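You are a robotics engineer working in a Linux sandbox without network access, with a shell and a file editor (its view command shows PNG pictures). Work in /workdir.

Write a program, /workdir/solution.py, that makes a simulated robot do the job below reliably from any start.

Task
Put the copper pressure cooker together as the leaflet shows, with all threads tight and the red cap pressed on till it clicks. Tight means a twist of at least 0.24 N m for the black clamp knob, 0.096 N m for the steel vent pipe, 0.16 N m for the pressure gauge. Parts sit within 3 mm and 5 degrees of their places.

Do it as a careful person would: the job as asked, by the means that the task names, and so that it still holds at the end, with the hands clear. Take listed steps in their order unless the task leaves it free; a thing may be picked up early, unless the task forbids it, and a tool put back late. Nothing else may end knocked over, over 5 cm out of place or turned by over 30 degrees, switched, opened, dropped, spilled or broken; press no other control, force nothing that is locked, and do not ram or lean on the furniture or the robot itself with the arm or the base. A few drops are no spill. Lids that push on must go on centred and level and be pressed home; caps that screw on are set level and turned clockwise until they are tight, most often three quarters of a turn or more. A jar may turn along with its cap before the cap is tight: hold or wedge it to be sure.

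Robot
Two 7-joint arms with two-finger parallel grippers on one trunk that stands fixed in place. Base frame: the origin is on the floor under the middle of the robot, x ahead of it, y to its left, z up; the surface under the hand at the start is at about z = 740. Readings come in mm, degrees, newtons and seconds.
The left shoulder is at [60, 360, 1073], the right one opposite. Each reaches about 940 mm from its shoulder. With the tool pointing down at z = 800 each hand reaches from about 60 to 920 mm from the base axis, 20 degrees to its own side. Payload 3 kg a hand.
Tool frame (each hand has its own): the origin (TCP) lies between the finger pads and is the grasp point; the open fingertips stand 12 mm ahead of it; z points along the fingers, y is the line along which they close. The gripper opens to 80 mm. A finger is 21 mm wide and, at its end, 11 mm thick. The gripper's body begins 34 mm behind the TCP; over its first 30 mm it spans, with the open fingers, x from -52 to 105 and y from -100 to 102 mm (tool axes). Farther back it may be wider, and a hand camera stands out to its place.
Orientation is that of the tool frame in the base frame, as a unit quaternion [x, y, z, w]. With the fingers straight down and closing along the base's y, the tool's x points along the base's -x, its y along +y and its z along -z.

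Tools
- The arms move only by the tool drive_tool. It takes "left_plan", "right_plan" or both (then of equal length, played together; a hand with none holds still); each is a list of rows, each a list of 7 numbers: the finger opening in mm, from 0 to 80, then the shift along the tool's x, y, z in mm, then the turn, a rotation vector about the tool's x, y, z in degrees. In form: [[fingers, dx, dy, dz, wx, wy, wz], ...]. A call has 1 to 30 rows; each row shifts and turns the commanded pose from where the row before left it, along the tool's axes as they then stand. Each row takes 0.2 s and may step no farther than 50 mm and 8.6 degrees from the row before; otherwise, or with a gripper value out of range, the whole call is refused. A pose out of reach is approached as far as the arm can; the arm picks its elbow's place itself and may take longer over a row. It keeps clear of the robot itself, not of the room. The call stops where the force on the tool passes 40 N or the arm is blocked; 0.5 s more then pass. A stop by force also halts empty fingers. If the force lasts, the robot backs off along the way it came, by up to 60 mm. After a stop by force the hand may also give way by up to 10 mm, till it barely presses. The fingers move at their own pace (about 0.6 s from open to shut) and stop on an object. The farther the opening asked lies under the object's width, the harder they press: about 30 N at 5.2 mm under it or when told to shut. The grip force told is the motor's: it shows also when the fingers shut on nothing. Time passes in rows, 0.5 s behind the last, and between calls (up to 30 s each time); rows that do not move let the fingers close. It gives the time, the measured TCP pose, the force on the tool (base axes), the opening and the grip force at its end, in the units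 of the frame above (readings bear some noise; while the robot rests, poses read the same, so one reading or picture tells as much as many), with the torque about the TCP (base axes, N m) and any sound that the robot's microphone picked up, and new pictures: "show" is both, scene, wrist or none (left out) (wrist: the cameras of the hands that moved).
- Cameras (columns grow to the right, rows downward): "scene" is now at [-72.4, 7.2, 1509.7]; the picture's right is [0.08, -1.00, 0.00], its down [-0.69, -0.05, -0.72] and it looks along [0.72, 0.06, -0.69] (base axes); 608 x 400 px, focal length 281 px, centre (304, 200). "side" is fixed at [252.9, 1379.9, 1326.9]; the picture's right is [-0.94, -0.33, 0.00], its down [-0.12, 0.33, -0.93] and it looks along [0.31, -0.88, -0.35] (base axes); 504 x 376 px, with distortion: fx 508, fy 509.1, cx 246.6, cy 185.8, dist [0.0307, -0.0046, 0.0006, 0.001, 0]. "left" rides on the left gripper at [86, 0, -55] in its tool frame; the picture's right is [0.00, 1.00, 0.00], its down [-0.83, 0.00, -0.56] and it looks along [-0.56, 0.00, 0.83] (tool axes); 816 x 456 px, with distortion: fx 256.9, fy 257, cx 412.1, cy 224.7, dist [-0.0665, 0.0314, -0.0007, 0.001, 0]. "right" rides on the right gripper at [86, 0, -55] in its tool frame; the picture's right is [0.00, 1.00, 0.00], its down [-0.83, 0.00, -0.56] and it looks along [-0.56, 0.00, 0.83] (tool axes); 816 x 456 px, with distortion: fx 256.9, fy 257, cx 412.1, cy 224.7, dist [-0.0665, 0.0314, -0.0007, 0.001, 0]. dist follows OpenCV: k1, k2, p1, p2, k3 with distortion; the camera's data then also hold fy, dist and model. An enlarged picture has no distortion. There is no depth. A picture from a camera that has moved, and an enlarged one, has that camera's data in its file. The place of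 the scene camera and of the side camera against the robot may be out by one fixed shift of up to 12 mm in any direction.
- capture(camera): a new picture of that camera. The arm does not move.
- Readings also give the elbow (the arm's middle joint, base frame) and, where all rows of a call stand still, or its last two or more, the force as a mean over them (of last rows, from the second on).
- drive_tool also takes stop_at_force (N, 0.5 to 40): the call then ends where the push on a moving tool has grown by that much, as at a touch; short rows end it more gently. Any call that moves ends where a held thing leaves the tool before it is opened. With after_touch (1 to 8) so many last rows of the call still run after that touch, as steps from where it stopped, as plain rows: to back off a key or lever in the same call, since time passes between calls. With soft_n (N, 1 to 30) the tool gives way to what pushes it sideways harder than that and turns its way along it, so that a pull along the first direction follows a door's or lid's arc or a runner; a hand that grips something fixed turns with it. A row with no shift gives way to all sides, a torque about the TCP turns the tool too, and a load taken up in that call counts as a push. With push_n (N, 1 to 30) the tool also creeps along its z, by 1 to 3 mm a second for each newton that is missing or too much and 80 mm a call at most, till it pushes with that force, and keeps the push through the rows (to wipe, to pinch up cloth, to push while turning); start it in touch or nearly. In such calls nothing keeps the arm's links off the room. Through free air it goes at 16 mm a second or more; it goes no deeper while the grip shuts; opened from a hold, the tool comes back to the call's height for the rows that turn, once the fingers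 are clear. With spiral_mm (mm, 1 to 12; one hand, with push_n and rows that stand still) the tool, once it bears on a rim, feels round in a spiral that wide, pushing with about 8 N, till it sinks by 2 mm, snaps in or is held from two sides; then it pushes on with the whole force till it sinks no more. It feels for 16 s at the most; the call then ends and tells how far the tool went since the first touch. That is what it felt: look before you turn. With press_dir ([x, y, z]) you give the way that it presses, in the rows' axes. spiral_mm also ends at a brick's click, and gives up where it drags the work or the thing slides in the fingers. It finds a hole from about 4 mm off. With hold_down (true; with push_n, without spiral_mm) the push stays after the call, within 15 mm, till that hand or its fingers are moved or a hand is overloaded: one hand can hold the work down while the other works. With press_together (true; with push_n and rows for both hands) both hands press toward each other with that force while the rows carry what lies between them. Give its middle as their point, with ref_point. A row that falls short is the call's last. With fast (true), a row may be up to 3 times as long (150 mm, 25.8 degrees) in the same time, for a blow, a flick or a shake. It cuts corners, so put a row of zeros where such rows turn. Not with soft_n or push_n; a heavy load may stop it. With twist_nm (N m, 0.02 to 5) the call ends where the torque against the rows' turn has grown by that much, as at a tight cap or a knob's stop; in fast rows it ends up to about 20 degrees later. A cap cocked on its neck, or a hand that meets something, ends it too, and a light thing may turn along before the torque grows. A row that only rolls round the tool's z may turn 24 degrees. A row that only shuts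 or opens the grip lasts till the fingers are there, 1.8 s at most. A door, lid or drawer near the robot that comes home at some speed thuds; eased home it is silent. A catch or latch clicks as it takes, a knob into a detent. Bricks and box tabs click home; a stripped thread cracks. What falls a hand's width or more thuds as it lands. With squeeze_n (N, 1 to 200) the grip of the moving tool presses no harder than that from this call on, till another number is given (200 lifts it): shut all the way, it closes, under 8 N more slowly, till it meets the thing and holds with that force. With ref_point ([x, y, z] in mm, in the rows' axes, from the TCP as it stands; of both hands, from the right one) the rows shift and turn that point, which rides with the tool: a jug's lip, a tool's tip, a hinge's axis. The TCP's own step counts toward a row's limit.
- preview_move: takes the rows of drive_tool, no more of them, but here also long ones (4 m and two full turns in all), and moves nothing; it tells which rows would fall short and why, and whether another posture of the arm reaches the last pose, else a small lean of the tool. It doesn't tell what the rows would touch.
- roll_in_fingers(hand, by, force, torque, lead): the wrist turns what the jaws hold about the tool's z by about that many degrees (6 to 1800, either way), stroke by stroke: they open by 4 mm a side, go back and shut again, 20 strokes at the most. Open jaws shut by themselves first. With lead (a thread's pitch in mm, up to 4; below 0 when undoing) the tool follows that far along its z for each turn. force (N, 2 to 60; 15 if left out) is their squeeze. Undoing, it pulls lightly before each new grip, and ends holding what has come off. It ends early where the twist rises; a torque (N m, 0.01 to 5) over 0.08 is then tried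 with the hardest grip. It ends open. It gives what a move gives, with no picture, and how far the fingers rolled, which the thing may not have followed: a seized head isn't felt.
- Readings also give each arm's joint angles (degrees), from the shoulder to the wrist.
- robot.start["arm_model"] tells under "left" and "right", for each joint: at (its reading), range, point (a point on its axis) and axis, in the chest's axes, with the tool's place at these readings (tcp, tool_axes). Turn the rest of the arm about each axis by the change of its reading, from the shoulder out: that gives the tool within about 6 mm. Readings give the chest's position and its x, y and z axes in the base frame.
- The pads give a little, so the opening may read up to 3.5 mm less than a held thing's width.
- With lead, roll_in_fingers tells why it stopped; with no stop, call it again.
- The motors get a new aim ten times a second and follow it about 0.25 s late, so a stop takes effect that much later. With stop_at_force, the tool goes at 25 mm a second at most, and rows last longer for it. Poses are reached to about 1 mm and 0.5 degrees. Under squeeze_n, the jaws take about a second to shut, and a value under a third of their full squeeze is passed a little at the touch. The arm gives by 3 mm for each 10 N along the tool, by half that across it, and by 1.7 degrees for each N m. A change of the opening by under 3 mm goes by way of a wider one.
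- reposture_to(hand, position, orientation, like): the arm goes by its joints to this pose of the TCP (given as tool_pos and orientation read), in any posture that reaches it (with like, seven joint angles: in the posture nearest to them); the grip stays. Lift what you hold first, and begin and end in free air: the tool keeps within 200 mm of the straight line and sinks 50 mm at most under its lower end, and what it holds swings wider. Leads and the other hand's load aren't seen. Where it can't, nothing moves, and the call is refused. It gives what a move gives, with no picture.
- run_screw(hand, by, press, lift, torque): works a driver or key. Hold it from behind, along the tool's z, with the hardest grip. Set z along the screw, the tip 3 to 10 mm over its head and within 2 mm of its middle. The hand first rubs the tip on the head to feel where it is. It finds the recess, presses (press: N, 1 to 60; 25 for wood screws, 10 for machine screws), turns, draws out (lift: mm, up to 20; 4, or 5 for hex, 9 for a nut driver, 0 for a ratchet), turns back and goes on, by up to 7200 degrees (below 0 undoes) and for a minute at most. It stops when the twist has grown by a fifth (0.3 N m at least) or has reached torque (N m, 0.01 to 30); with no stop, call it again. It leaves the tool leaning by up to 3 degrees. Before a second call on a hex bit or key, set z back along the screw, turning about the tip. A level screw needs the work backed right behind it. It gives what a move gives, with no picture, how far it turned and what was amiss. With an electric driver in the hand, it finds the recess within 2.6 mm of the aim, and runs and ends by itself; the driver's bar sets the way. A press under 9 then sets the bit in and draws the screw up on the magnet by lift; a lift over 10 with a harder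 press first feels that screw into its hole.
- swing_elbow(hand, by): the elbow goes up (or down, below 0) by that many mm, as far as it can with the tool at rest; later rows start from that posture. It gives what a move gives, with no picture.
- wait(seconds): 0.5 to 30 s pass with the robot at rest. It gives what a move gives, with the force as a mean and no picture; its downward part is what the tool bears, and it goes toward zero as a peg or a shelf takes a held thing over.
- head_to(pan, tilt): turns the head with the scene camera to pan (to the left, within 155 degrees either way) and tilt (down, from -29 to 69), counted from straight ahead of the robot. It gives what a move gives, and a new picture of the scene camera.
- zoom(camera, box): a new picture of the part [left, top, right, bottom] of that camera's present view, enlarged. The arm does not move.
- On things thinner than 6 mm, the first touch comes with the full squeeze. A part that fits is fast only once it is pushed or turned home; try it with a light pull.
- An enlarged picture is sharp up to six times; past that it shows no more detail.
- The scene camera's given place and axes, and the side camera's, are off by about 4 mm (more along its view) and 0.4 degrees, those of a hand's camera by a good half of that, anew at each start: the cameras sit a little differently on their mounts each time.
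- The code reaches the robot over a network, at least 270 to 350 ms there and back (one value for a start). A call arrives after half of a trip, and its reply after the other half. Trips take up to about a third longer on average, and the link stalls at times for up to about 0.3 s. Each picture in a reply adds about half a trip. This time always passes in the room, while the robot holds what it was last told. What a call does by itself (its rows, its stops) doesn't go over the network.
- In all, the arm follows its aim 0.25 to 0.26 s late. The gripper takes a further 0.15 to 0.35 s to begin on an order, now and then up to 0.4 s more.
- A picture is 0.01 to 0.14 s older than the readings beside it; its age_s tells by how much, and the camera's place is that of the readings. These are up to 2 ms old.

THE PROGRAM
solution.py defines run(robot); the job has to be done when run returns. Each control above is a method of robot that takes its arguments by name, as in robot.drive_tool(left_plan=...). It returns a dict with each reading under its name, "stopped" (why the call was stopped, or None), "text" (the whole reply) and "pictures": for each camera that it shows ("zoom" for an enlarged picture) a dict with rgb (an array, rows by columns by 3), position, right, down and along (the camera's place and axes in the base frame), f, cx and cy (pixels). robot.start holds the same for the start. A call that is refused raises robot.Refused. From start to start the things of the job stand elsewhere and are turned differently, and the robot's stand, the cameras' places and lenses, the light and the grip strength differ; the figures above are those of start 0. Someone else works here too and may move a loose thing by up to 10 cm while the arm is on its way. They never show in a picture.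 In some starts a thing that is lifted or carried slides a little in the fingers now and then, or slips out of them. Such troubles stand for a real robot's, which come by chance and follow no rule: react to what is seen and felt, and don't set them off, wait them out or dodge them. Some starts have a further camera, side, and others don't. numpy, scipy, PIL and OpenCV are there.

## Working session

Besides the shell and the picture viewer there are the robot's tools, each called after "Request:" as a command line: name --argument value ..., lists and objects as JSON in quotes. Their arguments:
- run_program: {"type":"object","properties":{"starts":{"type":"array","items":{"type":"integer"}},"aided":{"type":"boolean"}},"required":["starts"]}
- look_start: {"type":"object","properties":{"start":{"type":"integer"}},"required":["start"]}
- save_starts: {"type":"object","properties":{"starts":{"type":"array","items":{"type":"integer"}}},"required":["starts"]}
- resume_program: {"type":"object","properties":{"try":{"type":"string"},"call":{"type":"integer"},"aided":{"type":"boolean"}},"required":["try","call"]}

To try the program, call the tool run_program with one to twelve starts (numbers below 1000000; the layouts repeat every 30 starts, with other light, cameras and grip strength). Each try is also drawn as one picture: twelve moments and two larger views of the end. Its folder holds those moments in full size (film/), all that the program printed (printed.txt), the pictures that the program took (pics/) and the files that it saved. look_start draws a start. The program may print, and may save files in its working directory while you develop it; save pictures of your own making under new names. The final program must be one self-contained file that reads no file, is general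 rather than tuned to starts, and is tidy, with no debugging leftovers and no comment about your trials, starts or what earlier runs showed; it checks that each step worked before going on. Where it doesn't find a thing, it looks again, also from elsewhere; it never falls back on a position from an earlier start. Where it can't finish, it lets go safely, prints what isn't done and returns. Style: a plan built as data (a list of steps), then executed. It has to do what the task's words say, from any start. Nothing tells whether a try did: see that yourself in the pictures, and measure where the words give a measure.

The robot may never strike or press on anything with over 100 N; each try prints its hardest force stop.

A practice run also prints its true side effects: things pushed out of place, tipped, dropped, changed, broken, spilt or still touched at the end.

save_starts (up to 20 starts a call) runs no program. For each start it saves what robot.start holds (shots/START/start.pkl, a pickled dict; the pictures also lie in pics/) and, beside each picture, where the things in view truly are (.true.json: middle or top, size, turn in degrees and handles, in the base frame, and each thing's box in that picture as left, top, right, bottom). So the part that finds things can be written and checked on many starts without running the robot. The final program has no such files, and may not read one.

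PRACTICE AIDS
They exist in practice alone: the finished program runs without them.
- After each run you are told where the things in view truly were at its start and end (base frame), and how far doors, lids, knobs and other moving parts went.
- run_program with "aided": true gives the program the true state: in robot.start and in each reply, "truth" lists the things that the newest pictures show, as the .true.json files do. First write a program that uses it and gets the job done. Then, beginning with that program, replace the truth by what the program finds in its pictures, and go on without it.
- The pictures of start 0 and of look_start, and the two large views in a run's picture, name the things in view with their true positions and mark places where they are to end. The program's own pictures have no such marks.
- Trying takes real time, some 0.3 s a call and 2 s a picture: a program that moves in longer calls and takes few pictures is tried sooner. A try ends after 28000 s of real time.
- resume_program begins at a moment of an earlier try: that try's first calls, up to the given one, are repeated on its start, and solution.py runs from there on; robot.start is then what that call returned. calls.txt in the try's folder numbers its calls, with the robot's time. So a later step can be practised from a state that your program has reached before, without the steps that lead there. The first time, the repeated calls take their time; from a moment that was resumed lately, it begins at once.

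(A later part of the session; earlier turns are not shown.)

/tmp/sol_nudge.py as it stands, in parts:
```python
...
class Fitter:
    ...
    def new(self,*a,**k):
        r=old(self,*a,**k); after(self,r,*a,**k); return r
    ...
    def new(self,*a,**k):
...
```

```bash
cd /workdir; cat src/i_scout.py; cat src/j_planner.py
```

```text
# ---------------------------------------------------------------------------------------------
# Finding the parts and keeping track of them
# ---------------------------------------------------------------------------------------------

SWEEPS = (((620, 330, 0, -12), (760, 330, 0, 0), (740, 110, 0, 0), (620, 110, 0, -12)),
          ((600, 420, 15, -12), (760, 390, 30, 0), (760, 170, -25, 0), (600, 170, -15, -12)))
SNUG, SLIDING = (1, 1, 0.3, 0.1, 0.1, 0.5), (3, 3, 0.6, 0.3, 0.3, 3)
LOOSE, IN_FINGERS = (3, 3, 2, 6, 6, 10), (1.5, 0.7, 1.5, 1.5, 3, 3)
LEAST_SUPPORT, SURE_SUPPORT, LEAST_MERIT = 0.35, 0.45, 0.39


def tone_error(part, pose, views, others=()):
    """How far the tone at a part's marks is from its own, in units of the usual scatter."""
    if part.tone is None:
        return 0.0
    marks, samples = carry(pose, part.marks), []
    for view in views:
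        seen = view.sees(marks + 0.5 * unit(view.eye - marks), [(part.shape, pose), *others])
        if seen.any():
            samples.append(view.sample(view.tones(1), marks[seen]))
    if not samples:
        return np.inf
    return float(np.linalg.norm((np.median(np.concatenate(samples), axis=0) - part.tone) / TONE_SCATTER))


def spins_of(part, pose):
    """The poses that a small part may have taken unnoticed, by turning about its axis."""
    return [pose @ turn(Z * angle) for angle in np.arange(0, part.period if part.small else 1, TURN_STEP)]


class Scout:
    """Looks for the parts with the hand cameras."""

    def __init__(self, cell):
        self.cell, self.surveys = cell, 0

    def calibrate(self):
        """Calibrates each camera, at another place if its fingers don't stand out at the first."""
        for arm in self.cell.arms:
            self.cell.use(arm)
            for place, yaw in (((620, 400), 0), ((700, 250), 40), ((560, 430), -40)):
                self.cell.travel(arm, hand_pose((place[0], arm.side * place[1], TABLE + 260), yaw))
                if self.cell.cameras[arm].calibrate():
                    break
            else:
                raise Trouble(f"the {arm.name} camera does not make out its fingers")

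    def look(self, points=None):
        cell = self.cell
        view = cell.cameras[cell.arm].look(points)
        if cell.load:
            view.blinds.append((cell.load.shape, view.tool @ cell.hold))
        return view

    def look_at(self, part):
        """A view of a part with a margin round it."""
        return self.look(carry(part.pose, part.points[::3] + 8 * unit(part.points[::3] - part.shape.middle)))

    def look_round(self, part, also_wide=False):
        """Views of a part from two sides."""
        arm, poses = self.cell.viewpoints(part)
        self.cell.use(arm)
        views = []
        for pose in poses:
            self.cell.travel(arm, pose)
            views += [self.look_at(part), self.look()] if also_wide else [self.look_at(part)]
        return views

    def survey(self):
        """Looks over the whole table for all parts, from other places than the time before."""
        cell, views = self.cell, []
        if not self.surveys:
            self.calibrate()
        for arm in sorted(cell.arms, key=lambda arm: arm is not cell.arm):
            cell.use(arm)
            for x, y, yaw, lean in SWEEPS[self.surveys % len(SWEEPS)]:
                cell.travel(arm, hand_pose((x, 40 + arm.side * y, TABLE + 260), arm.side * yaw, lean))
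                views.append(self.look())
        self.surveys += 1
        plan, pot = PlanView(views), cell.parts["pot"]
        for part in cell.parts.values():
            if not part.small and not part.base and (part is pot or pot.pose is not None):
                self.find_large(cell.landmark(part), plan)
        if pot.pose is not None:
            self.find_small(plan)
        missing = [part.name for part in cell.parts.values() if part.pose is None and (part.grips or part is pot)]
        if missing:
            raise Trouble(f"not found: {', '.join(missing)}")

    def find_large(self, part, plan):
        """Confirms a large part at the pose where it was seen last, or else searches the map for it."""
        cell = self.cell
        assembly = [other for other in cell.parts.values() if other.root is part.root]
        others = cell.scenery(assembly)

        def confirm(guesses):
            views, least = plan.nearest(place_of(guesses[0])), 0.2 if part.name == "leaflet" else LEAST_SUPPORT
            fits = [fit(part.shape, guess, views, SLIDING, 5, others) for guess in guesses]
            fits = [(support, pose) for pose, support in fits
                    if support > least and tone_error(part, pose, views, others) < 2.2]
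            return max(fits, key=lambda item: item[0])[1] if fits else None

        pose = None if part.pose is None else confirm([part.pose])
        if pose is None:
            allowed = np.ones(plan.cells.shape[:2], bool)
            for other in cell.standing_parts(assembly):
                if not other.small:
                    allowed &= flat_distance(plan.cells, place_of(other.pose)) > 60
            if part.name == "leaflet":
                behind = plan.cells - place_of(cell.parts["pot"].pose)
                allowed &= (behind[..., 0] > 150) & (np.abs(behind[..., 1]) < 250)
            for guess in plan.guesses(part, allowed, part.pose[2, 3] - TABLE if part.base else 0.0):
                part.last, flipped = guess if part.last is None else part.last, guess @ turn(Z * 180)
                ways_round = {"lid": [guess, flipped], "pot": [guess if guess[0, 1] > 0 else flipped]}
                pose = confirm(ways_round.get(part.name, [guess]))
                if pose is not None:
                    break
        if len(assembly) == 1:
            part.lose()
            part.pose = self.find_fallen(part, plan) if pose is None and part.grips and part.last is not None else pose
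        elif pose is not None:
            cell.relocate(part, pose)

    def find_fallen(self, part, plan):
        """The pose of a large part that lies on something, or leans on it, near its last pose; None if it isn't there."""
        middle, others = carry(part.last, part.shape.middle), self.cell.scenery()
        on_table, yaws = raised(part.last, TABLE - part.lowest(part.last)), [0] if part.round else [0, -8, 8]

        def search(guesses, views, offsets, blur):
            fits = [fit(part.shape, guess, views, LOOSE, 2 * blur, others)
                    for guess in best_matches(part.shape, guesses, views, offsets, others, blur)[:6]]
            return max(fits, key=lambda found: found[1] * (tone_error(part, found[0], views, others) < 2.2))

        column = Part(part.name, Shape(cylinder(part.radius + 20, 0, 170)), 360, pose=shift(*middle[:2], TABLE))
        pose, support = search(part.slanted(on_table, (0, 8, 16, 26), 45, yaws), self.look_round(column),
                               lattice(spread(24, 3), spread(24, 3), np.arange(0, 125, 3)), 2)
        if support < SURE_SUPPORT:
            pose, support = search(part.slanted(on_table, range(10, 60, 9), 24, yaws), plan.nearest(middle),
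                                   lattice(spread(126, 6), spread(126, 6), [0]), 4)
        return pose if support >= SURE_SUPPORT else None

    def find_small(self, plan):
        """Takes a close look at whatever stands out on the table, and then over the cooker, till no small part is missing."""
        cell, lid = self.cell, self.cell.parts["lid"]
        loose = [part for part in cell.parts.values() if part.small and not part.base]
        cell.table_top, places = plan.ground(cell.parts["pot"], cell.parts["board"], cell.scenery(loose))
        for part in loose:
            on_table = part.pose is not None and part.middle[2] < TABLE + 50
            if on_table and not any(flat_distance(place, part.middle) < 10 for place in places[:10]):
                part.lose()
        places = [place_of(part.seat.pose(cell.parts[part.seat.base], part.seat.rest))
                  for part in loose if part.pose is None and part.seat and part.last[2, 3] > TABLE + 50] + places
        if lid.base:
            spots = lattice(spread(66, 33), spread(66, 33), [18])
            places += [carry(lid.pose, spot) for spot in spots if 0 < flat_distance(spot, 0) < 80]
        for place in places:
            known = [part for part in loose if part.pose is not None]
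            if len(known) < len(loose) and all(flat_distance(place, part.middle) > part.shape.size / 3 + 8 for part in known):
                self.identify(place, [part for part in loose if part.pose is None])

    def identify(self, place, suspects):
        """Tells which of the small parts is at a place, if any, and how it rests there."""
        cell = self.cell
        try:
            views = self.look_round(Part("thing", SMALL_THING, 360, pose=shift(place)))
        except Trouble:
            return
        others, board = cell.scenery(), cell.parts["board"]
        by_board = board.pose is not None and BOARD.distance(carry(inverse(board.pose), [place]), 25)[0] < 20
        levels = np.array([0, board.level]) + TABLE - place[2] if by_board and place[2] < TABLE + 10 else [0]
        offsets = lattice(spread(17, 1.4), spread(17, 1.4), levels)

        def rated(part, guess, offsets=lattice(*[spread(2, 1)] * 3)):
            pose, support = locate(part.shape, spins_of(part, guess), views, offsets, LOOSE, others)
            doubts = (0.3 * max(tone_error(part, pose, views, others) - 1, 0) + 0.03 * (tilt_of(pose) > 10)
                      + 0.04 * max(abs(cell.room(pose, part.points)[0]) - 0.8, 0))
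            return support - doubts, part, pose

        options = []
        for part in {part.shape: part for part in reversed(suspects)}.values():
            rests = [(0, 0), (180, 0), *itertools.product([25], range(0, 360, 45)),
                     *itertools.product(part.lying, range(0, 360, 20))]
            guesses = [part.resting(place, *rest) for rest in rests]
            guesses += [pose for guess in guesses[:2] for pose in spins_of(part, guess)[1:]]
            options += [rated(part, guess) for guess in best_matches(part.shape, guesses, views, offsets, others, 0.7)[:4]
                        if tone_error(part, guess, views, others) < 2.5]
        if options:
            merit, part, pose = max(options, key=lambda option: option[0] + option[1].shape.size / 400)
            reverse = rated(part, pose @ turn(Y * 180, part.shape.middle), np.outer(spread(8, 1), axis_of(pose)))
            merit, part, pose = reverse if reverse[0] > merit else (merit, part, pose)
            if merit > LEAST_MERIT:
                part.pose = levelled(pose) if tilt_of(pose) < 3 else pose

    def track(self, part, views, may_tilt=True):
        """The pose of a part that should be near its known one. The newest view that shows it must bear it out."""
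        others = self.cell.scenery([part])
        guess = levelled(part.pose) if tilt_of(part.pose) < 2 and not part.base else part.pose
        pose, support = guess, -1.0

        def search(guesses, leeway, rise):
            found = locate(part.shape, guesses, views, lattice(spread(8, 2), spread(8, 2), spread(rise, 2)), leeway, others)
            return found if found[1] > support + 0.05 else (pose, support)

        if tilt_of(guess) < 2 or not may_tilt:
            pose, support = search(spins_of(part, guess), SLIDING, 0)
        if may_tilt:
            pose, support = search(spins_of(part, guess), LOOSE, 4)
        if part.period >= 90:
            spun = [pose @ turn(Z * angle) for angle in spread(30, 1.5)]
            pose, support = search(best_matches(part.shape, spun, views[-2:], np.zeros((1, 3)), others)[:1], SLIDING, 0)
        if may_tilt and support < SURE_SUPPORT and not part.small:
            pose, support = search(part.slanted(guess, (5, 10, 15), 30), LOOSE, 4)
        newest = [view for view in views if len(view.outline(part.shape, pose, others)[0]) > 40][-1:] or views[-1:]
        if min(support, fit(part.shape, pose, newest, [0.05] * 6, 0.7, others)[1] * 1.4) < LEAST_SUPPORT:
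            raise Trouble(f"the {part.name} is not where it was")
        return pose

    def check_hold(self):
        """Measures how the load sits in the fingers."""
        cell, part = self.cell, self.cell.load
        camera = cell.cameras[cell.arm]
        view = camera.look(carry(cell.arm.pose @ cell.hold, part.points[::3] + 6 * unit(part.points[::3] - part.shape.middle)))
        view.blinds += cell.scenery()
        view = view.seen_from_tool()
        guesses = [turn(Y * angle, Z * PAD_MIDDLE) @ hold
                   for angle in (0, -7, 7, -14, 14, -22, 22) for hold in spins_of(part, cell.hold)]
        slid = locate(part.shape, guesses, [view], np.outer(np.arange(-2, 13), cell.arm.down), IN_FINGERS)
        shifted = locate(part.shape, guesses, [view], lattice(spread(10, 2), [0], spread(10, 2)), IN_FINGERS)
        hold, support = shifted if shifted[1] > slid[1] + 0.06 else slid
        if support < LEAST_SUPPORT or cell.arm.width < 0.5:
            raise Trouble(f"the {part.name} is not in the fingers as it should be")
        cell.hold = hold


# ---------------------------------------------------------------------------------------------
# Choosing the hand and the grip
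# ---------------------------------------------------------------------------------------------

RELAY_COST, TOPPLING = 8.0, 105
SHORTEST_STROKE, LONGEST_STROKE = 45, 240


@dataclass
class Stance:
    """A pose of the hand at a part: how far the part still has to fall, and how far the hand can turn it from there."""
    cost: float
    hand: np.ndarray = None
    drop: float = 0.0
    stroke: float = 0.0


class Station:
    """A pose at which a part is taken, put down or turned. Short strokes add up to stroke_cost."""

    def __init__(self, cell, part, pose, drop=0.0, stroke_cost=0.0):
        self.cell, self.part, self.pose, self.stroke_cost = cell, part, pose, stroke_cost
        self.drops, self.stances = np.arange(0, drop + 1, 2.0), {}

    def stance(self, arm, grip):
        """The best way for that hand to be here with that grip."""
        if (arm, grip) not in self.stances:
            cell, part = self.cell, self.part
            poses = self.pose @ part.turns @ turn(Z * grip.skew * (self.pose is part.pose), place_of(grip.pose))
            hands = np.array([raised(poses @ grip.pose, drop) for drop in self.drops])
            with cell.supposing(part, self.pose):
                costs = cell.pose_costs(arm, hands.reshape(-1, 4, 4), part, grip).reshape(hands.shape[:2])
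            if grip.skew and np.isfinite(costs).any():
                costs[:, cell.room(raised(poses, 4), part.points, [part]) < LEAST_ROOM] = np.inf
            strokes, going = np.zeros(costs.shape), np.isfinite(costs)
            if self.stroke_cost:
                for steps in range(1, LONGEST_STROKE // TURN_STEP + 1):
                    going &= np.isfinite(np.roll(costs, steps, axis=1))
                    strokes += TURN_STEP * going
                costs += np.where(strokes >= SHORTEST_STROKE, self.stroke_cost * SHORTEST_STROKE / strokes.clip(1), np.inf)
            lopsided = min(flat_distance(place_of(grip.pose), 0), 20) / 20
            costs += (self.drops * (0.67 + self.drops / 64 + lopsided))[:, None]
            best = np.unravel_index(costs.argmin(), costs.shape)
            self.stances[arm, grip] = Stance(costs[best], hands[best], self.drops[best[0]], strokes[best])
        return self.stances[arm, grip]


@dataclass
class Move:
    """One hand's visit to some stations, all with the same grip."""
    cost: float
    arm: Arm = None
    grip: Grip = None
    stations: tuple = ()

    @property
    def stances(self):
        return [station.stance(self.arm, self.grip) for station in self.stations]


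class Planner:
    """Finds the moves that take a part to where it belongs."""

    def __init__(self, cell):
        self.cell = cell

    def cheapest(self, grips, stations, limit=np.inf):
        """The best move over these stations that costs less than the limit; its cost is infinite if there is none."""
        best = Move(np.inf)
        for grip, arm in itertools.product(sorted(grips, key=lambda grip: grip.cost), self.cell.arms):
            cost = grip.cost + 0.2 * (arm is not self.cell.arm)
            for station in stations:
                if cost < limit:
                    cost += station.stance(arm, grip).cost
            if cost < limit:
                best, limit = Move(cost, arm, grip, stations), cost
        return best

    def can_take(self, part, limit=np.inf):
        """Whether a hand can grip a part where it is, at a cost under the limit."""
        return self.cheapest(part.grips, [Station(self.cell, part, part.pose)], limit).arm is not None

    def free_place(self, part, arms, reach):
        """The place on the table with the most room for a part, within so much reach of these arms."""
        cell = self.cell
        places = lattice(np.arange(450, 950, 12), np.arange(-600, 600, 12), [TABLE])
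        taken = [carry(other.pose, other.points) for other in cell.standing_parts([part])]
        if cell.vacated is not None:
            taken.append(carry(cell.vacated, cell.parts["lid"].points))
        to_things = cKDTree(np.concatenate(taken)[:, :2]).query(places[:, :2])[0]
        room = np.minimum(to_things, -polygon_distance(cell.table_top.corners, places[:, :2]) - 15) - part.radius
        distance = np.max([flat_distance(places, arm.kinematics.shoulder) for arm in arms], axis=0)
        merit = room.clip(None, 70) - 2 * (distance - reach).clip(0) - flat_distance(places, part.middle) / 50
        return places[np.where(room > 12, merit, -np.inf).argmax()] if room.max() > 12 else None

    def stopovers(self, part, tilt):
        """Stations on free places of the table, with the part upright or on its side."""
        cell = self.cell
        places = [self.free_place(part, arms, 620 if tilt else 760) for arms in (cell.arms[:1], cell.arms[1:], cell.arms)]
        yaws = range(0, 360, 90) if tilt else [heading(part.pose[:3, 0])]
        return [Station(cell, part, part.resting(place, tilt, yaw), drop=14 * part.small)
                for place in places if place is not None for yaw in yaws]

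    def first_move(self, part, targets):
        """The first move of the cheapest route to one of the targets. A part may be put down and gripped anew on the way.

        If there is no such route, it is a move that brings the part into the open: one that tips it over
        if it is upside down, or else one that takes it askew.
        """
        source = Station(self.cell, part, part.pose)
        best, limit, least = None, np.inf, min(self.cheapest(part.grips, [target]).cost for target in targets)
        for tilts in [(), (0,), (90,), (90, 0)] if part.small and tilt_of(part.pose) > 45 else [(), (0,)]:
            if limit <= least + RELAY_COST * len(tilts):
                break
            for route in itertools.product([source], *[self.stopovers(part, tilt) for tilt in tilts], targets):
                cost, moves = RELAY_COST * len(tilts), []
                for leg in zip(route, route[1:]):
                    if cost < limit:
                        moves.append(self.cheapest(part.grips, leg, limit - cost))
                        cost += moves[-1].cost
                if cost < limit:
                    best, limit = moves[0], cost
        upside_down = part.small and tilt_of(part.pose) > 120
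        for grips, tilt in [(part.grips, TOPPLING), (part.grips, 180)] if upside_down else [(askew(part.grips), 0)]:
            for stopover in self.stopovers(part, tilt) if best is None else ():
                move = self.cheapest(grips, (source, stopover), limit)
                best, limit = (move, move.cost) if move.arm else (best, limit)
        if best is None:
            part.lose()
            raise Trouble(f"no hand can move the {part.name} from where it is")
        return best

    def visit(self, part, grips, pose, stroke_cost=0.0):
        """The best way to work on a part at a pose."""
        move = self.cheapest(grips, [Station(self.cell, part, pose, stroke_cost=stroke_cost)])
        if move.arm is None:
            raise Trouble(f"no hand can get at the {part.name}")
        return move

    def slide_to(self, pose):
        """The move that slides the closed cooker by its lid, till the lid has that pose."""
        lid = self.cell.parts["lid"]
        return self.cheapest(lid.grips, [Station(self.cell, lid, lid.pose), Station(self.cell, lid, pose)])

    def slide_away_from(self, part):
        """The move that slides the closed cooker aside, if a part lies too close under it to be gripped well."""
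        cell, pot, lid = self.cell, self.cell.parts["pot"], self.cell.parts["lid"]

        def gap(offset):
            return flat_distance(carry(pot.pose, pot.points) + offset, part.middle).min()

        if not lid.base or gap(0) > 45 or part.middle[2] > TABLE + 50 or self.can_take(part, 5):
            return None
        assembly = [other for other in cell.standing_parts() if other.root is pot]
        offsets = [length * toward(way) for length in (35, 55, 75) for way in range(0, 360, 30)]
        for offset in sorted(offsets, key=gap, reverse=True):
            way = [shift(offset * share + Z * 5) @ pot.pose for share in (0.5, 1)]
            if gap(offset) > gap(0) + 20 and cell.room(way, pot.points, assembly).min() > 4:
                move = self.slide_to(shift(offset) @ lid.pose)
                if move.arm and move.cost < 8:
                    return move
        return None

    def in_the_way(self, part):
        """The loose things that would be caught if this part were lifted."""
        lifted = np.array([raised(part.pose, height) for height in (4, 8, 14, 22, 32)])
        return [other for other in self.cell.standing_parts([part]) if other.grips and not other.base
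                and part.shape.distance(carry(inverse(lifted) @ other.pose, other.points).reshape(-1, 3), 3).min() < 1.5
                and other.middle[2] > part.lowest(part.pose) + 4 and other.radius < part.radius]
```

```bash
cd /workdir/runs/047_start110; python3 - <<'E'
import json,glob,os
fs=sorted(glob.glob('pics/*.json'),key=lambda f:int(os.path.basename(f).split('_')[0]))
print(open(fs[100]).read()[:600])
for f in fs:
    n=int(os.path.basename(f).split('_')[0])
    if 680<n<760:
        d=json.load(open(f)); print(os.path.basename(f), {k:(v if not isinstance(v,list) else [round(x,2) for x in v]) for k,v in d.items() if k in('position','time_s','along')})
E
```

```text
{"position": [679.3, 122.5, 971.7], "right": [-0.7124, 0.7018, 0.0031], "down": [0.581, 0.5873, 0.5634], "along": [0.3936, 0.4032, -0.8261], "f": 1265.3, "cx": 426.6, "cy": 122.3, "age_s": 0.03}
697_zoom.json {'position': [620.9, 65.6, 1022.8], 'along': [0.49, 0.28, -0.83]}
698_left.json {'position': [620.9, 65.6, 1022.8], 'along': [0.49, 0.28, -0.83]}
700_zoom.json {'position': [801.9, 172.2, 1022.2], 'along': [-0.49, -0.28, -0.83]}
701_left.json {'position': [801.9, 172.2, 1022.2], 'along': [-0.49, -0.28, -0.83]}
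703_zoom.json {'position': [461.9, 5.6, 923.5], 'along': [0.54, -0.15, -0.83]}
705_zoom.json {'position': [462.8, 5.8, 859.7], 'along': [0.54, -0.15, -0.83]}
716_zoom.json {'position': [461.4, 6.9, 843.7], 'along': [0.54, -0.15, -0.83]}
723_left.json {'position': [532.0, 442.5, 1068.1], 'along': [0.37, 0.1, -0.93]}
725_left.json {'position': [685.9, 386.6, 1055.1], 'along': [0.49, 0.28, -0.83]}
727_left.json {'position': [681.5, 245.4, 1055.0], 'along': [0.51, -0.24, -0.83]}
730_left.json {'position': [530.1, 228.5, 1072.1], 'along': [0.37, -0.1, -0.93]}
734_right.json {'position': [531.7, -360.2, 1071.4], 'along': [0.37, -0.09, -0.93]}
736_right.json {'position': [685.7, -306.1, 1055.1], 'along': [0.49, -0.28, -0.83]}
738_right.json {'position': [681.1, -164.3, 1053.6], 'along': [0.51, 0.23, -0.83]}
741_right.json {'position': [529.2, -146.0, 1069.5], 'along': [0.36, 0.1, -0.93]}
743_zoom.json {'position': [616.3, -19.2, 1038.7], 'along': [0.49, 0.28, -0.83]}
745_zoom.json {'position': [762.4, -59.0, 1038.8], 'along': [-0.28, 0.49, -0.83]}
749_zoom.json {'position': [505.1, 218.2, 928.2], 'along': [0.56, 0.0, -0.83]}
751_zoom.json {'position': [612.1, 325.2, 928.2], 'along': [-0.0, -0.56, -0.83]}
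753_zoom.json {'position': [586.3, 97.1, 929.7], 'along': [-0.0, -0.56, -0.83]}
756_zoom.json {'position': [482.5, -10.3, 926.8], 'along': [0.56, -0.0, -0.83]}
759_zoom.json {'position': [450.3, 175.5, 919.5], 'along': [0.56, -0.0, -0.83]}
```

```bash
cd /workdir/runs/047_start110; python3 - <<'E'
from PIL import Image
ims=[Image.open(f'pics/{n}_zoom.png') for n in (703,705,716)]
ims=[i.resize((int(i.width*400/i.height),400)) for i in ims]
o=Image.new('RGB',(sum(i.width for i in ims),400));x=0
for i in ims:o.paste(i,(x,0));x+=i.width
o.save('/tmp/cap110.png');print(o.size)
E
cd /workdir; grep -l "left the tool" runs/*/log.txt runs/*/printed.txt | head -40
```

```text
(2160, 400)
runs/027_start2/log.txt
runs/029_start37/log.txt
runs/030_start30/log.txt
runs/032_start32/log.txt
runs/032_start36/log.txt
runs/033_start21/log.txt
runs/033_start27/log.txt
runs/036_start2/log.txt
runs/037_start2/log.txt
runs/038_start89/log.txt
runs/041_start64/log.txt
runs/041_start68/log.txt
runs/042_start17/log.txt
runs/015_start0/printed.txt
runs/018_start0/printed.txt
runs/047_start110/printed.txt
```

View /tmp/cap110.png

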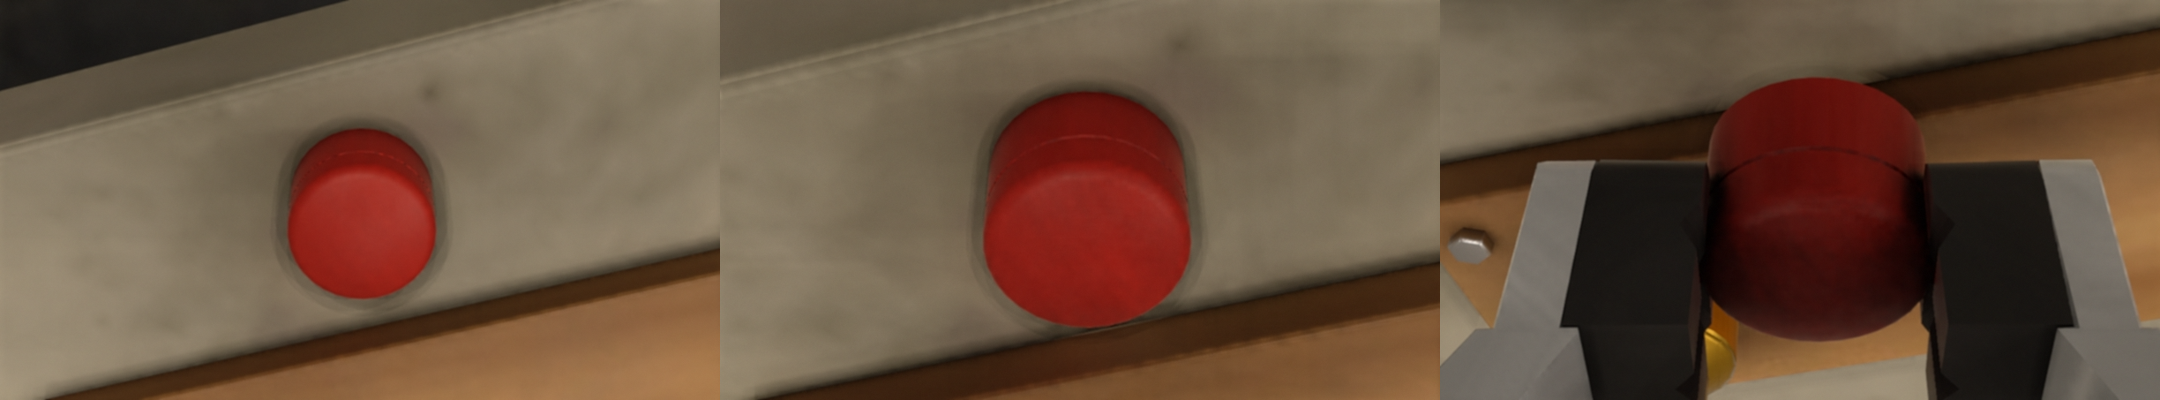

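```bash
cd /workdir; for s in 111 117 118 119; do echo "== $s"; cat runs/047_start$s/printed.txt; tail -1 runs/047_start$s/calls.txt; done; ls shots | tr '\n' ' '; ls runs | grep -E "start(28|58|88|21|51|81|29|59|89)$"; cat dev/mock.py | head -80
```

```text
== 111
mount weight: the weight is 1.1 mm and 6.4 degrees off its place.
922 1949.4 s drive_tool
== 117
mount weight: the weight is not where it was.
993 2021.3 s drive_tool
== 118
mount cap: no hand can move the cap from where it is.
979 1999.4 s drive_tool
== 119
mount second knob: the second knob is not where it was.
press cap: the cap is 0.7 mm and 4.6 degrees off its place.
928 2035.1 s drive_tool
0 1 10 11 12 13 14 15 16 17 18 19 2 20 21 22 23 24 25 26 27 28 29 3 4 5 6 7 8 9 033_start21
033_start28
033_start29
036_start21
037_start21
038_start81
038_start88
038_start89
041_start89
import sys,json,time,glob; sys.path.insert(0,'/workdir/dev')
from data import *
np.set_printoptions(precision=0)
class R:
    class Refused(Exception): pass
    def __init__(s,n): s.start=pickle.load(open(f'/workdir/shots/{n}/start.pkl','rb'))
NAMES={'pot':'pot','trivet':'trivet','insert':'insert','ring':'ring','lid':'lid','weight':'weight','pipe':'vent pipe','cap':'cap','gauge':'gauge'}
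def setup(n):
    cell=Cell(R(n)); T=json.load(open(f'/workdir/shots/{n}/pics/000_scene.true.json'))['things']; kn=['first knob','second knob']
    for t in T:
        k=t['name'].split()[-1]; nm=kn.pop(0) if k=='knob' else NAMES.get(k)
        if not nm: continue
        p=cell.parts[nm]; P=turn(Z*t['yaw'])@turn(Y*t['tilt']); P=shift(t['centre']-carry(P,p.shape.middle*Z))@P
        P[2,3]+=max(0,740-carry(P,p.points)[:,2].min()) if t['tilt'] else t['foot_top_z'][0]-P[2,3]
        p.pose=P
    pot=cell.parts['pot'].pose; cell.parts['board'].pose=shift(-147,0,0)@pot; cell.parts['leaflet'].pose=shift(pot[0,3]+268,pot[1,3],740)
    x=pot[0,3]; cell.table_top=Prism([(x-215,-620),(x+400,-620),(x+400,620),(x-215,620)],739,900); cell.arm=cell.arms[0]
    return cell
def lean(H): return round(180-float(tilt_of(H)))
def desc(m): return m.arm.name[0]+'/'.join(str(lean(s.hand))+(f'd{s.drop:.0f}' if s.drop else '')+(f's{s.stroke:.0f}' if s.stroke else '') for s in m.stances)+f'({m.cost:.0f})'
def fetch(cell,pl,part,targets,out):
    for o in pl.in_the_way(part):
        out.append('[aside '+o.name); m=fetch(cell,pl,o,pl.stopovers(o,0),out); o.pose=m.stations[1].pose; out.append(']')
    for _ in range(4):
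        m=pl.first_move(part,targets); out.append(desc(m)); cell.arm=m.arm
        if m.stations[1] in targets: return m
        part.pose=m.stations[1].pose; out.append(f'>{part.middle[:2]}T{tilt_of(part.pose):.0f}')
    raise Trouble('loop')
def play(cell):
    pl=Planner(cell); out=[]; seen=set()
    for action,name,*s in PLAN:
        part=cell.parts[name]
        try:
            if action=='mount':
                out.append('|'+name[:3]); seat=s[0]; base=cell.parts[seat.base]
                twins=[o for o in cell.standing_parts() if o.shape is part.shape and not o.base]
                nr=min(twins,key=lambda t:flat_distance(t.middle,place_of(seat.pose(base)))); part.pose,nr.pose=nr.pose,part.pose
                try: fetch(cell,pl,part,[Station(cell,part,seat.pose(base,seat.rest),seat.drop,3.0 if seat.thread else 0.0)],out)
                finally: part.pose=seat.pose(base); part.base,part.seat=base,seat
                cell.viewpoints(part)
            elif action=='screw' and name not in seen:
                seen.add(name); out.append('S'+desc(pl.visit(part,part.grips,part.pose,16)))
            elif action=='press': out.append('P'+desc(pl.visit(part,fingertips_over(Z*20),part.pose)))
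        except Trouble as e: out.append(f'!!{e}')
    return ' '.join(out)
if __name__=='__main__':
    for n in map(int,sys.argv[1:]):
        t=time.process_time(); c=setup(n); s=play(c); print(n,place_of(c.parts['pot'].pose)[:2],f'{time.process_time()-t:.0f}s',s,flush=True)
```

View /workdir/runs/047_start118/film.png

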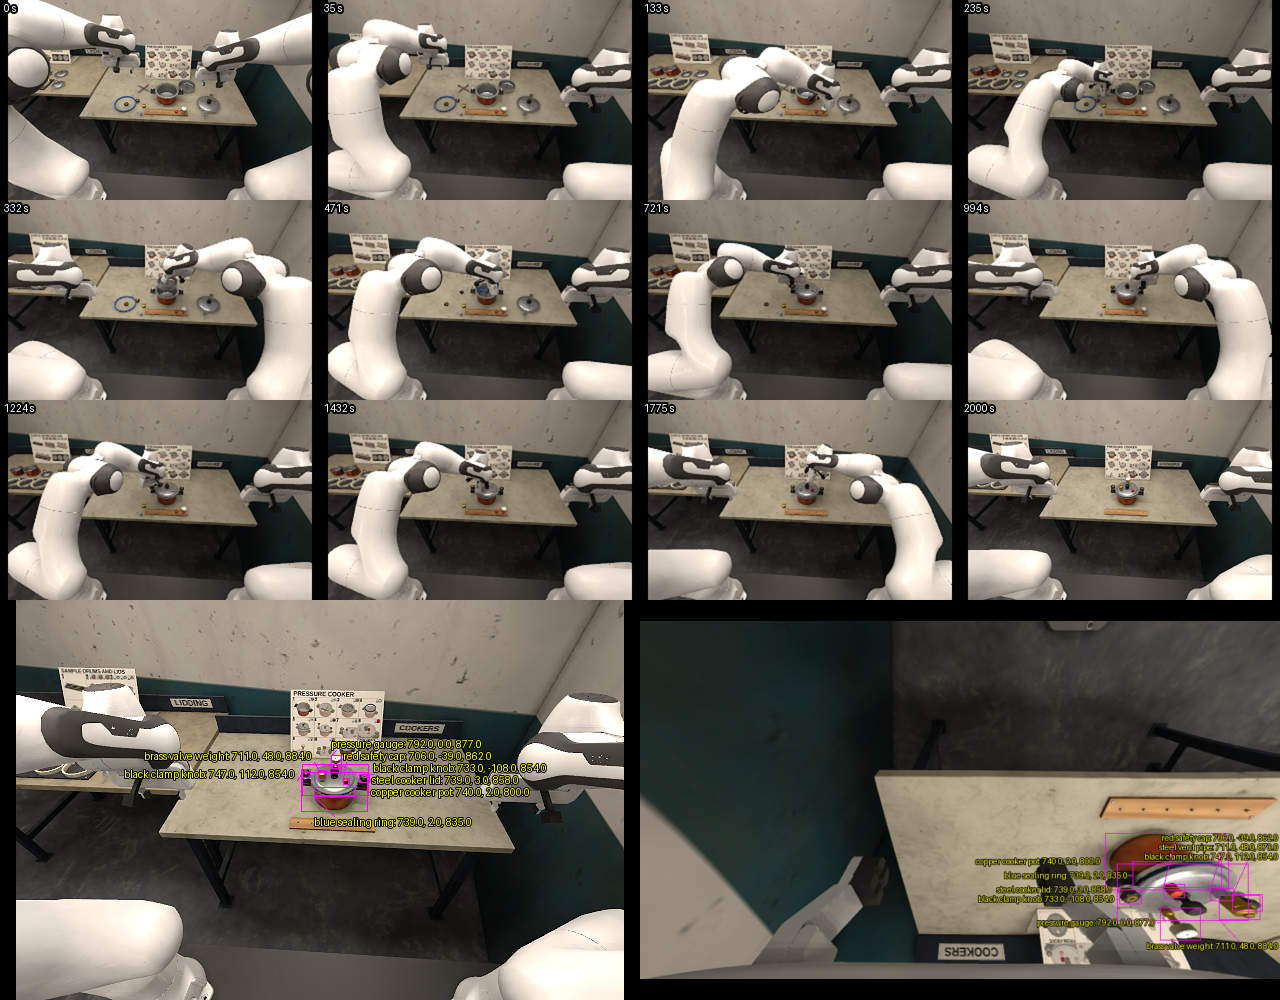

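```bash
cd /workdir; python3 - <<'E'
import json
for n in (28,21,29):
    T=json.load(open(f'shots/{n}/pics/000_scene.true.json'))['things']
    print(n,[(t['name'].split()[-1],[round(v) for v in t['centre']],round(t['tilt'])) for t in T])
E
grep -v drive_tool runs/047_start118/calls.txt | awk '$2<1620' | grep -E "capture" | awk '{printf "%s:%s ", $1, $2}' | cut -c1-1500; echo; cat src/e_camera.py; cat dev/spy.py
```

```text
28 [('pot', [740, 4, 800], 0), ('trivet', [855, 208, 748], 0), ('insert', [885, -166, 771], 0), ('ring', [664, 324, 745], 0), ('lid', [695, -319, 764], 0), ('weight', [643, 173, 753], 0), ('knob', [652, 311, 749], 0), ('knob', [693, 233, 751], 8), ('pipe', [559, 182, 756], 0), ('cap', [593, -71, 756], 0), ('gauge', [593, -121, 771], 0)]
21 [('pot', [740, -66, 800], 0), ('trivet', [885, 149, 748], 0), ('insert', [884, -237, 771], 0), ('ring', [709, 259, 745], 0), ('lid', [695, -375, 764], 0), ('weight', [592, -65, 761], 0), ('knob', [720, 271, 749], 0), ('knob', [629, 125, 749], 0), ('pipe', [585, 158, 756], 0), ('cap', [544, -130, 748], 0), ('gauge', [593, -191, 771], 0)]
29 [('pot', [740, 146, 800], 0), ('trivet', [887, 378, 748], 0), ('insert', [885, -24, 771], 0), ('ring', [690, 422, 745], 0), ('lid', [700, -149, 764], 0), ('weight', [562, 382, 753], 0), ('knob', [546, 282, 749], 0), ('knob', [681, 326, 751], 9), ('pipe', [716, 435, 756], 0), ('cap', [541, -11, 748], 0), ('gauge', [593, 21, 771], 0)]
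12:16.4 14:19.1 16:22.2 19:25.8 22:32.5 24:35.2 26:38.3 29:41.8 89:243.9 93:249.2 116:285.1 119:289.9 141:332.6 145:337.5 164:371.7 167:376.6 211:469.4 215:474.6 233:500.8 236:505.8 239:512.6 242:517.6 276:584.4 279:589.4 294:624.9 298:631.2 313:655.4 317:665.0 379:791.3 383:800.2 400:840.4 404:846.5 419:871.7 422:876.7 492:1019.7 495:1024.7 539:1108.8 543:1118.0 576:1186.2 579:1190.9 601:1236.0 605:1244.8 624:1282.9 628:1288.4 642:1312.3 645:1318.9 747:1500.4 750:1506.8 755:1524.6 757:1527.5 759:1531.0 762:1534.9 766:1542.0 768:1544.9 770:1548.5 773:1552.4 795:1595.9 799:1602.2 



# ---------------------------------------------------------------------------------------------
# The hand and its camera
# ---------------------------------------------------------------------------------------------

TOLD_MOUNT = frame(Rotation.from_euler("xyz", [-34.2, 0, 90], degrees=True).as_matrix(), [85.6, 0, -54.4])
PAD_EDGES = np.array([[(9.31, 9.09, -4.5), (9.31, 9.09, 8.5)], [(8.0, 7.77, -5.92), (-8.0, 7.77, -5.92)],
                      [(-8.78, 0.7, -5.15), (-8.84, 6.0, -5.27)], [(5.8, 1.0, 12.17), (5.89, 7.3, 12.28)],
                      [(9.36, 13.89, -4.5), (9.29, 13.78, 8.5)]])
PAD_MIDDLE = 3.7
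PALM = block((-21, 21), (-102, 102), (-100, -33))
HAND = Shape(block((-34, 34), (-102, 102), (-62, -33)), block((-34, 34), (-108, 108), (-100, -62)),
             block((-56, 46), (-79, 79), (-100, -39)), block((-15, 15), (-63, 63), (-40, -20.5)), cylinder(50, -240, -100))
CAMERA_BRACKET = Prism([(46, -100), (90, -84), (108, -69), (89, -47), (80, -51), (46, -51)], -17, 17)
HAND_POINTS = np.concatenate([HAND.skin(9), carry(turn(X * 90), CAMERA_BRACKET.surface(8))])
NARROWEST_ZOOM = 136


def finger_blocks(width, half=9.3, steps=((0, 13.6, -5, 12.5), (7.5, 19, -13, -5), (11, 25, -33, -13))):
    return [block((-half, half), side * (width / 2 + np.array(step[:2])), step[2:]) for side in (1, -1) for step in steps]


@functools.lru_cache(32)
def finger_points(width):
    """Points round the room that the fingers take up."""
    return Shape(*finger_blocks(width, 11, ((0, 12, -1.5, 12.3), (0, 22.3, -33, -1.5)))).skin(4.5)


def pad_outline(pose):
    """Points and directions of the sharp edges of the open fingers."""
    ends = np.concatenate([(PAD_EDGES + Y * OPEN / 2) * [1, side, 1] for side in (1, -1)])
    along = np.linspace(0, 1, 12)[:, None, None]
    points = ends[:, 0] * (1 - along) + ends[:, 1] * along
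    directions = np.broadcast_to(unit(ends[:, 1] - ends[:, 0]), points.shape)
    return carry(pose, points.reshape(-1, 3)), directions.reshape(-1, 3) @ pose[:3, :3].T


class Camera:
    """The camera on one hand."""

    def __init__(self, arm):
        self.arm, self.mount, self.biases = arm, TOLD_MOUNT, []
        self.lens = arm.link.readings["pictures"][arm.name]
        self.picture_size = np.array(self.lens["rgb"].shape[1::-1])

    def picture(self, box=None):
        if box is None:
            return self.arm.link.call("capture", camera=self.arm.name)["pictures"][self.arm.name]
        return self.arm.link.call("zoom", camera=self.arm.name, box=box)["pictures"]["zoom"]

    def view_from(self, tool):
        """What the camera would frame with the hand at that pose."""
        return View(self.lens, tool @ self.mount, tool=tool)

    def box_round(self, points, tool):
        pixels = self.view_from(tool).project(points).clip(0, self.picture_size)
        shape = self.picture_size / self.picture_size[0]
        size = shape * np.clip((np.ptp(pixels, axis=0) / shape).max() + 6, NARROWEST_ZOOM, self.picture_size[0])
        corner = ((pixels.min(axis=0) + pixels.max(axis=0) - size) / 2).clip(0, self.picture_size - size)
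        return [int(v) for v in (*corner, *(corner + size))]

    def look(self, points=None):
        """A new view, enlarged round the points if there are any."""
        arm = self.arm
        picture = self.picture(None if points is None else self.box_round(points, arm.pose))
        axes = Rotation.from_matrix(np.array([picture["right"], picture["down"], picture["along"]]).T)
        told = frame(axes.as_matrix(), picture["position"]) @ inverse(TOLD_MOUNT)
        bias = np.r_[place_of(arm.pose) - place_of(told), turn_of(arm.pose @ inverse(told))]
        if not self.biases or np.abs(bias - self.biases[-1]).max() > 0.02:
            self.biases.append(bias)
        bias = np.median(self.biases, axis=0)
        tool = shift(bias[:3]) @ turn(bias[3:], place_of(told)) @ told
        hand = Shape(*finger_blocks(arm.width), PALM)
        return View(picture, tool @ self.mount, tool, [(hand, tool)])

    def calibrate(self):
        """Finds how the camera sits on its mount from the edges of the open fingers; tells whether it could."""
        here = np.eye(4)
        points, directions = pad_outline(here)
        margin = lattice(*[(-7, 7)] * 3)
        both = View(self.picture(self.box_round((points[:, None] + margin).reshape(-1, 3), here)), self.mount)
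        offsets = lattice(spread(8, 0.8), spread(8, 0.8), spread(15, 1.5)) @ self.mount[:3, :3].T
        seeming = shift(offsets[both.match(points, directions, offsets, 1.0).argmax()])
        points = carry(seeming, points)
        views = [View(self.picture(self.box_round(points[side * points[:, 1] > 0], here)), self.mount) for side in (1, -1)]

        def outline(view, pose):
            edge, way = pad_outline(pose)
            return edge[view.frames(edge)], way[view.frames(edge)]

        seeming, support = align(outline, views, seeming, place_of(self.mount), (5, 5, 5, 0.1, 0.1, 0.3), reaches_from(1.5))
        if support > 0.5:
            self.mount = inverse(seeming) @ self.mount
        return support > 0.5

# ---- dev spying (not part of the solution)
import pickle, time, sys, traceback, os, resource
np.set_printoptions(precision=1, suppress=True, linewidth=220)
import builtins
def log(*a):
    with open('log.txt','a') as f: builtins.print(*a,file=f)
SPY={'n':0,'cell':None,'save':[]}
def now(): 
    return f"[{SPY['cell'].link.readings['time_s']:.0f}s c{SPY['n']} cpu{time.process_time():.0f}]"
def pp(P): return 'None' if P is None else f"{place_of(P)} T{tilt_of(P):.1f} y{heading(P[:3,0]):.1f}"
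def wrap_method(cls,name,after):
    old=getattr(cls,name)
    def new(self,*a,**k):
        r=old(self,*a,**k); after(self,r,*a,**k); return r
    setattr(cls,name,new)
_ci=Cell.__init__
def ci(self,robot): SPY['cell']=self; _ci(self,robot)
Cell.__init__=ci
def _call(self,r,control,**k):
    SPY['n']+=1
    for h in ('left','right'):
        e=self.readings[h+'_elbow']; j=self.readings[h+'_joint angles']
        if abs(e[1])>SPY.get(h,(0,))[0]: SPY[h]=(abs(e[1]),SPY['n'],j[:4])
    ex=[l[:110] for l in r['text'].splitlines() if l.startswith('heard') or ('stopped' in l and 'as much as was asked' not in l) or 'out of reach' in l]
    if ex and control!='swing_elbow': log(now(),'   !',control,ex)
wrap_method(Link,'call',_call)
LAST={}
_loc=locate
def locate(shape,guesses,views,offsets,leeway,others=()):
    r=_loc(shape,guesses,views,offsets,leeway,others); LAST.update(shape=shape,guess=guesses[0],views=views,res=r,others=others); return r
def draw(tag,things=None):
    ims=[]
    for v in LAST['views'][-4:]:
        im=np.ascontiguousarray(v.rgb.copy())
        for sh,pose in things or [(LAST['shape'],LAST['res'][0])]:
            for p in v.project(v.outline(sh,pose,LAST['others'])[0]): cv2.circle(im,tuple(np.round(p*16).astype(int)),16,(0,255,0),-1,cv2.LINE_AA,4)
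        ims.append(cv2.resize(im,(816,456)))
    cv2.imwrite('d%04d_%s.jpg'%(SPY['n'],tag.replace(' ','_')),np.hstack(ims)[...,::-1])
def packed(v): 
    n={id(p.shape):p.name for p in SPY['cell'].parts.values()}
    return dict(pic={k:(cv2.imencode('.png',x)[1] if k=='rgb' else x) for k,x in v.picture.items()},camera=v.camera,tool=v.tool,width=SPY['cell'].arm.width,load=[(n[id(s)],P) for s,P in v.blinds if id(s) in n])
def keep(tag,views,**k):
    c=SPY['cell']
    with open('views.pkl','ab') as f: pickle.dump(dict(tag=tag,n=SPY['n'],views=[packed(v) for v in views],poses={n:p.pose for n,p in c.parts.items() if p is not c.load},truth=c.link.readings.get('truth'),**k),f)
def guarded(cls,name,label):
    old=getattr(cls,name)
    def new(self,*a,**k):
        c=SPY['cell']; nm=(a[0] if a else c.load).name; ok=False
        try: r=old(self,*a,**k); ok=True; return r
        finally:
            if LAST:
                P,s=LAST['res']; g=LAST['guess']
                log(now(),f"  {label} {nm} {pp(P) if label=='track' else ''} d{carry(P,LAST['shape'].middle)-carry(g,LAST['shape'].middle)} r{turn_of(P@inverse(g))} s{s:.2f}"+('' if ok else ' FAILED')+(f' w{c.arm.width}' if label=='hold' else ''))
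                draw(label+'_'+nm)
                if not ok or s<0.5 or label=='hold': keep(label,LAST['views'],name=nm,guess=g,res=P)
    setattr(cls,name,new)
guarded(Scout,'track','track'); guarded(Scout,'check_hold','hold')
wrap_method(Scout,'find_large',lambda s,r,part,plan:log(now(),'  large',part.name,pp(part.pose)))
_lr=Scout.look_round
def lr(self,part,**k): LAST['round']=_lr(self,part,**k); return LAST['round']
Scout.look_round=lr
_id=Scout.identify
def idf(self,place,suspects):
    _id(self,place,suspects); f=[p for p in suspects if p.pose is not None]
    V=LAST['round']; keep('identify',V,place=place,suspects=[p.name for p in suspects])
    if f:
        p=f[0]; o=self.cell.scenery([p]); LAST.update(views=V,others=o); draw('id_'+p.name,[(p.shape,p.pose)])
        log(now(),'  id',place,p.name,pp(p.pose),'mid',p.middle,'s%.2f tone %.1f'%(fit(p.shape,p.pose,V,[.05]*6,.7,o)[1],tone_error(p,p.pose,V,o)),truth(p))
    else: log(now(),'  id',place,'nothing')
Scout.identify=idf
wrap_method(Scout,'find_small',lambda s,r,plan:keep('survey',plan.views))
wrap_method(Camera,'calibrate',lambda s,r:log(now(),'  calib',r,place_of(s.mount)))


def lean_(H): return round(180-float(tilt_of(H)))
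def desc(m): return m.arm.name[0]+'/'.join(str(lean_(s.hand))+(f'd{s.drop:.0f}' if s.drop else '')+(f's{s.stroke:.0f}' if s.stroke else '') for s in m.stances)+f'({m.cost:.0f}) w{m.grip.width} at {place_of(m.stations[-1].pose)}'
wrap_method(Planner,'first_move',lambda s,r,part,t:log(now(),'  move',part.name,desc(r)))
wrap_method(Planner,'visit',lambda s,r,part,*a,**k:log(now(),'  visit',part.name,desc(r)))
def announce(name):
    old=getattr(Fitter,name)
    def new(self,*a,**k):
        log(now(),name.upper(),a[0].name if a else '')
        try: return old(self,*a,**k)
        except Trouble as e: log(now(),'  TROUBLE',e); raise
    setattr(Fitter,name,new)
for n in ('mount','centre','screw','press','recover'): announce(n)
def _lower(self,r,depth,*a,**k):
    c=SPY['cell']; log(now(),f'  lower {depth:.1f} touch={r} F{self.force}',('load '+pp(self.pose@c.hold)) if c.load else place_of(self.pose))
wrap_method(Arm,'lower',_lower)
def _wind(self,r,angle,about,**k):
    if angle>0: log(now(),f"  wind {angle:.0f} T{self.torque_about(about):.3f} F{self.force} w{self.width} gf{self.reading('grip_force')} off{(place_of(self.pose)-about)}")
wrap_method(Arm,'wind',_wind)
TQ=[]
wrap_method(Arm,'torque_about',lambda s,r,p:TQ.append(r))
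wrap_method(Fitter,'try_torque',lambda s,r,part,goal:log(now(),f"  torque {r[1]:.3f} gf{s.cell.arm.reading('grip_force')} goal {goal:.3f} turned {part.turned:.0f}",' '.join(f'{t:.2f}' for t in TQ[-r[0]//TRIAL_STEP:]),'F',s.cell.arm.force))
def truth(part,pose=None):
    T=SPY['cell'].link.readings.get('truth')
    if not T: return ''
    T=T['things'] if isinstance(T,dict) else T
    mid=carry(part.pose if pose is None else pose,part.shape.middle*Z); c=[t for t in T if part.name.split()[-1] in t['name']]
    if not c: return ' (no truth)'
    t=min(c,key=lambda t:np.linalg.norm(mid-t['centre'])); return f" TRUE {part.name} {t['centre']} y{t['yaw']} T{t['tilt']} err{mid-t['centre']}"
def _insp(self,r,part,height=None):
    m=part.motion(part.pose,part.seat.pose(part.base,height)); log(now(),'  INSPECTED',part.name,part.middle-carry(m,part.middle),turn_of(m),truth(part),truth(part.base))
wrap_method(Fitter,'inspect',_insp)
def _set(self,r,part,seat,stance):
    c=self.cell; log(now(),'  set_on',pp(inverse(c.parts[seat.base].pose)@c.arm.pose@c.hold),'F',c.arm.force,truth(part,c.arm.pose@c.hold) if stance.drop else '',truth(c.parts[seat.base]) if stance.drop else '')
wrap_method(Arm,'stir',lambda s,r,radius,*a:log(now(),'  STIR',radius,pp(s.pose@SPY['cell'].hold),s.force))
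wrap_method(Scout,'find_fallen',lambda s,r,part,plan:log(now(),'  fallen',part.name,pp(r),truth(part,r) if r is not None else ''))
wrap_method(Fitter,'set_on',_set)
wrap_method(Fitter,'slide',lambda s,r,m:log(now(),'  SLID',desc(m),pp(s.cell.parts['lid'].pose),truth(s.cell.parts['pot'])))
wrap_method(Cell,'way_up',lambda s,r,arm:np.linalg.norm(place_of(r)-place_of(arm.aim))>1 and log(now(),'  WAY UP',place_of(r)-place_of(arm.aim)))
def spied(run):
    def wrapped(robot):
        try: run(robot)
        except Exception as e:
            log(traceback.format_exc()); print('CRASH',repr(e)[:150])
        log(now(),'mem',resource.getrusage(resource.RUSAGE_SELF).ru_maxrss//1024,'ELBOW',SPY['left'],SPY['right'])
    return wrapped
run=spied(run)
```

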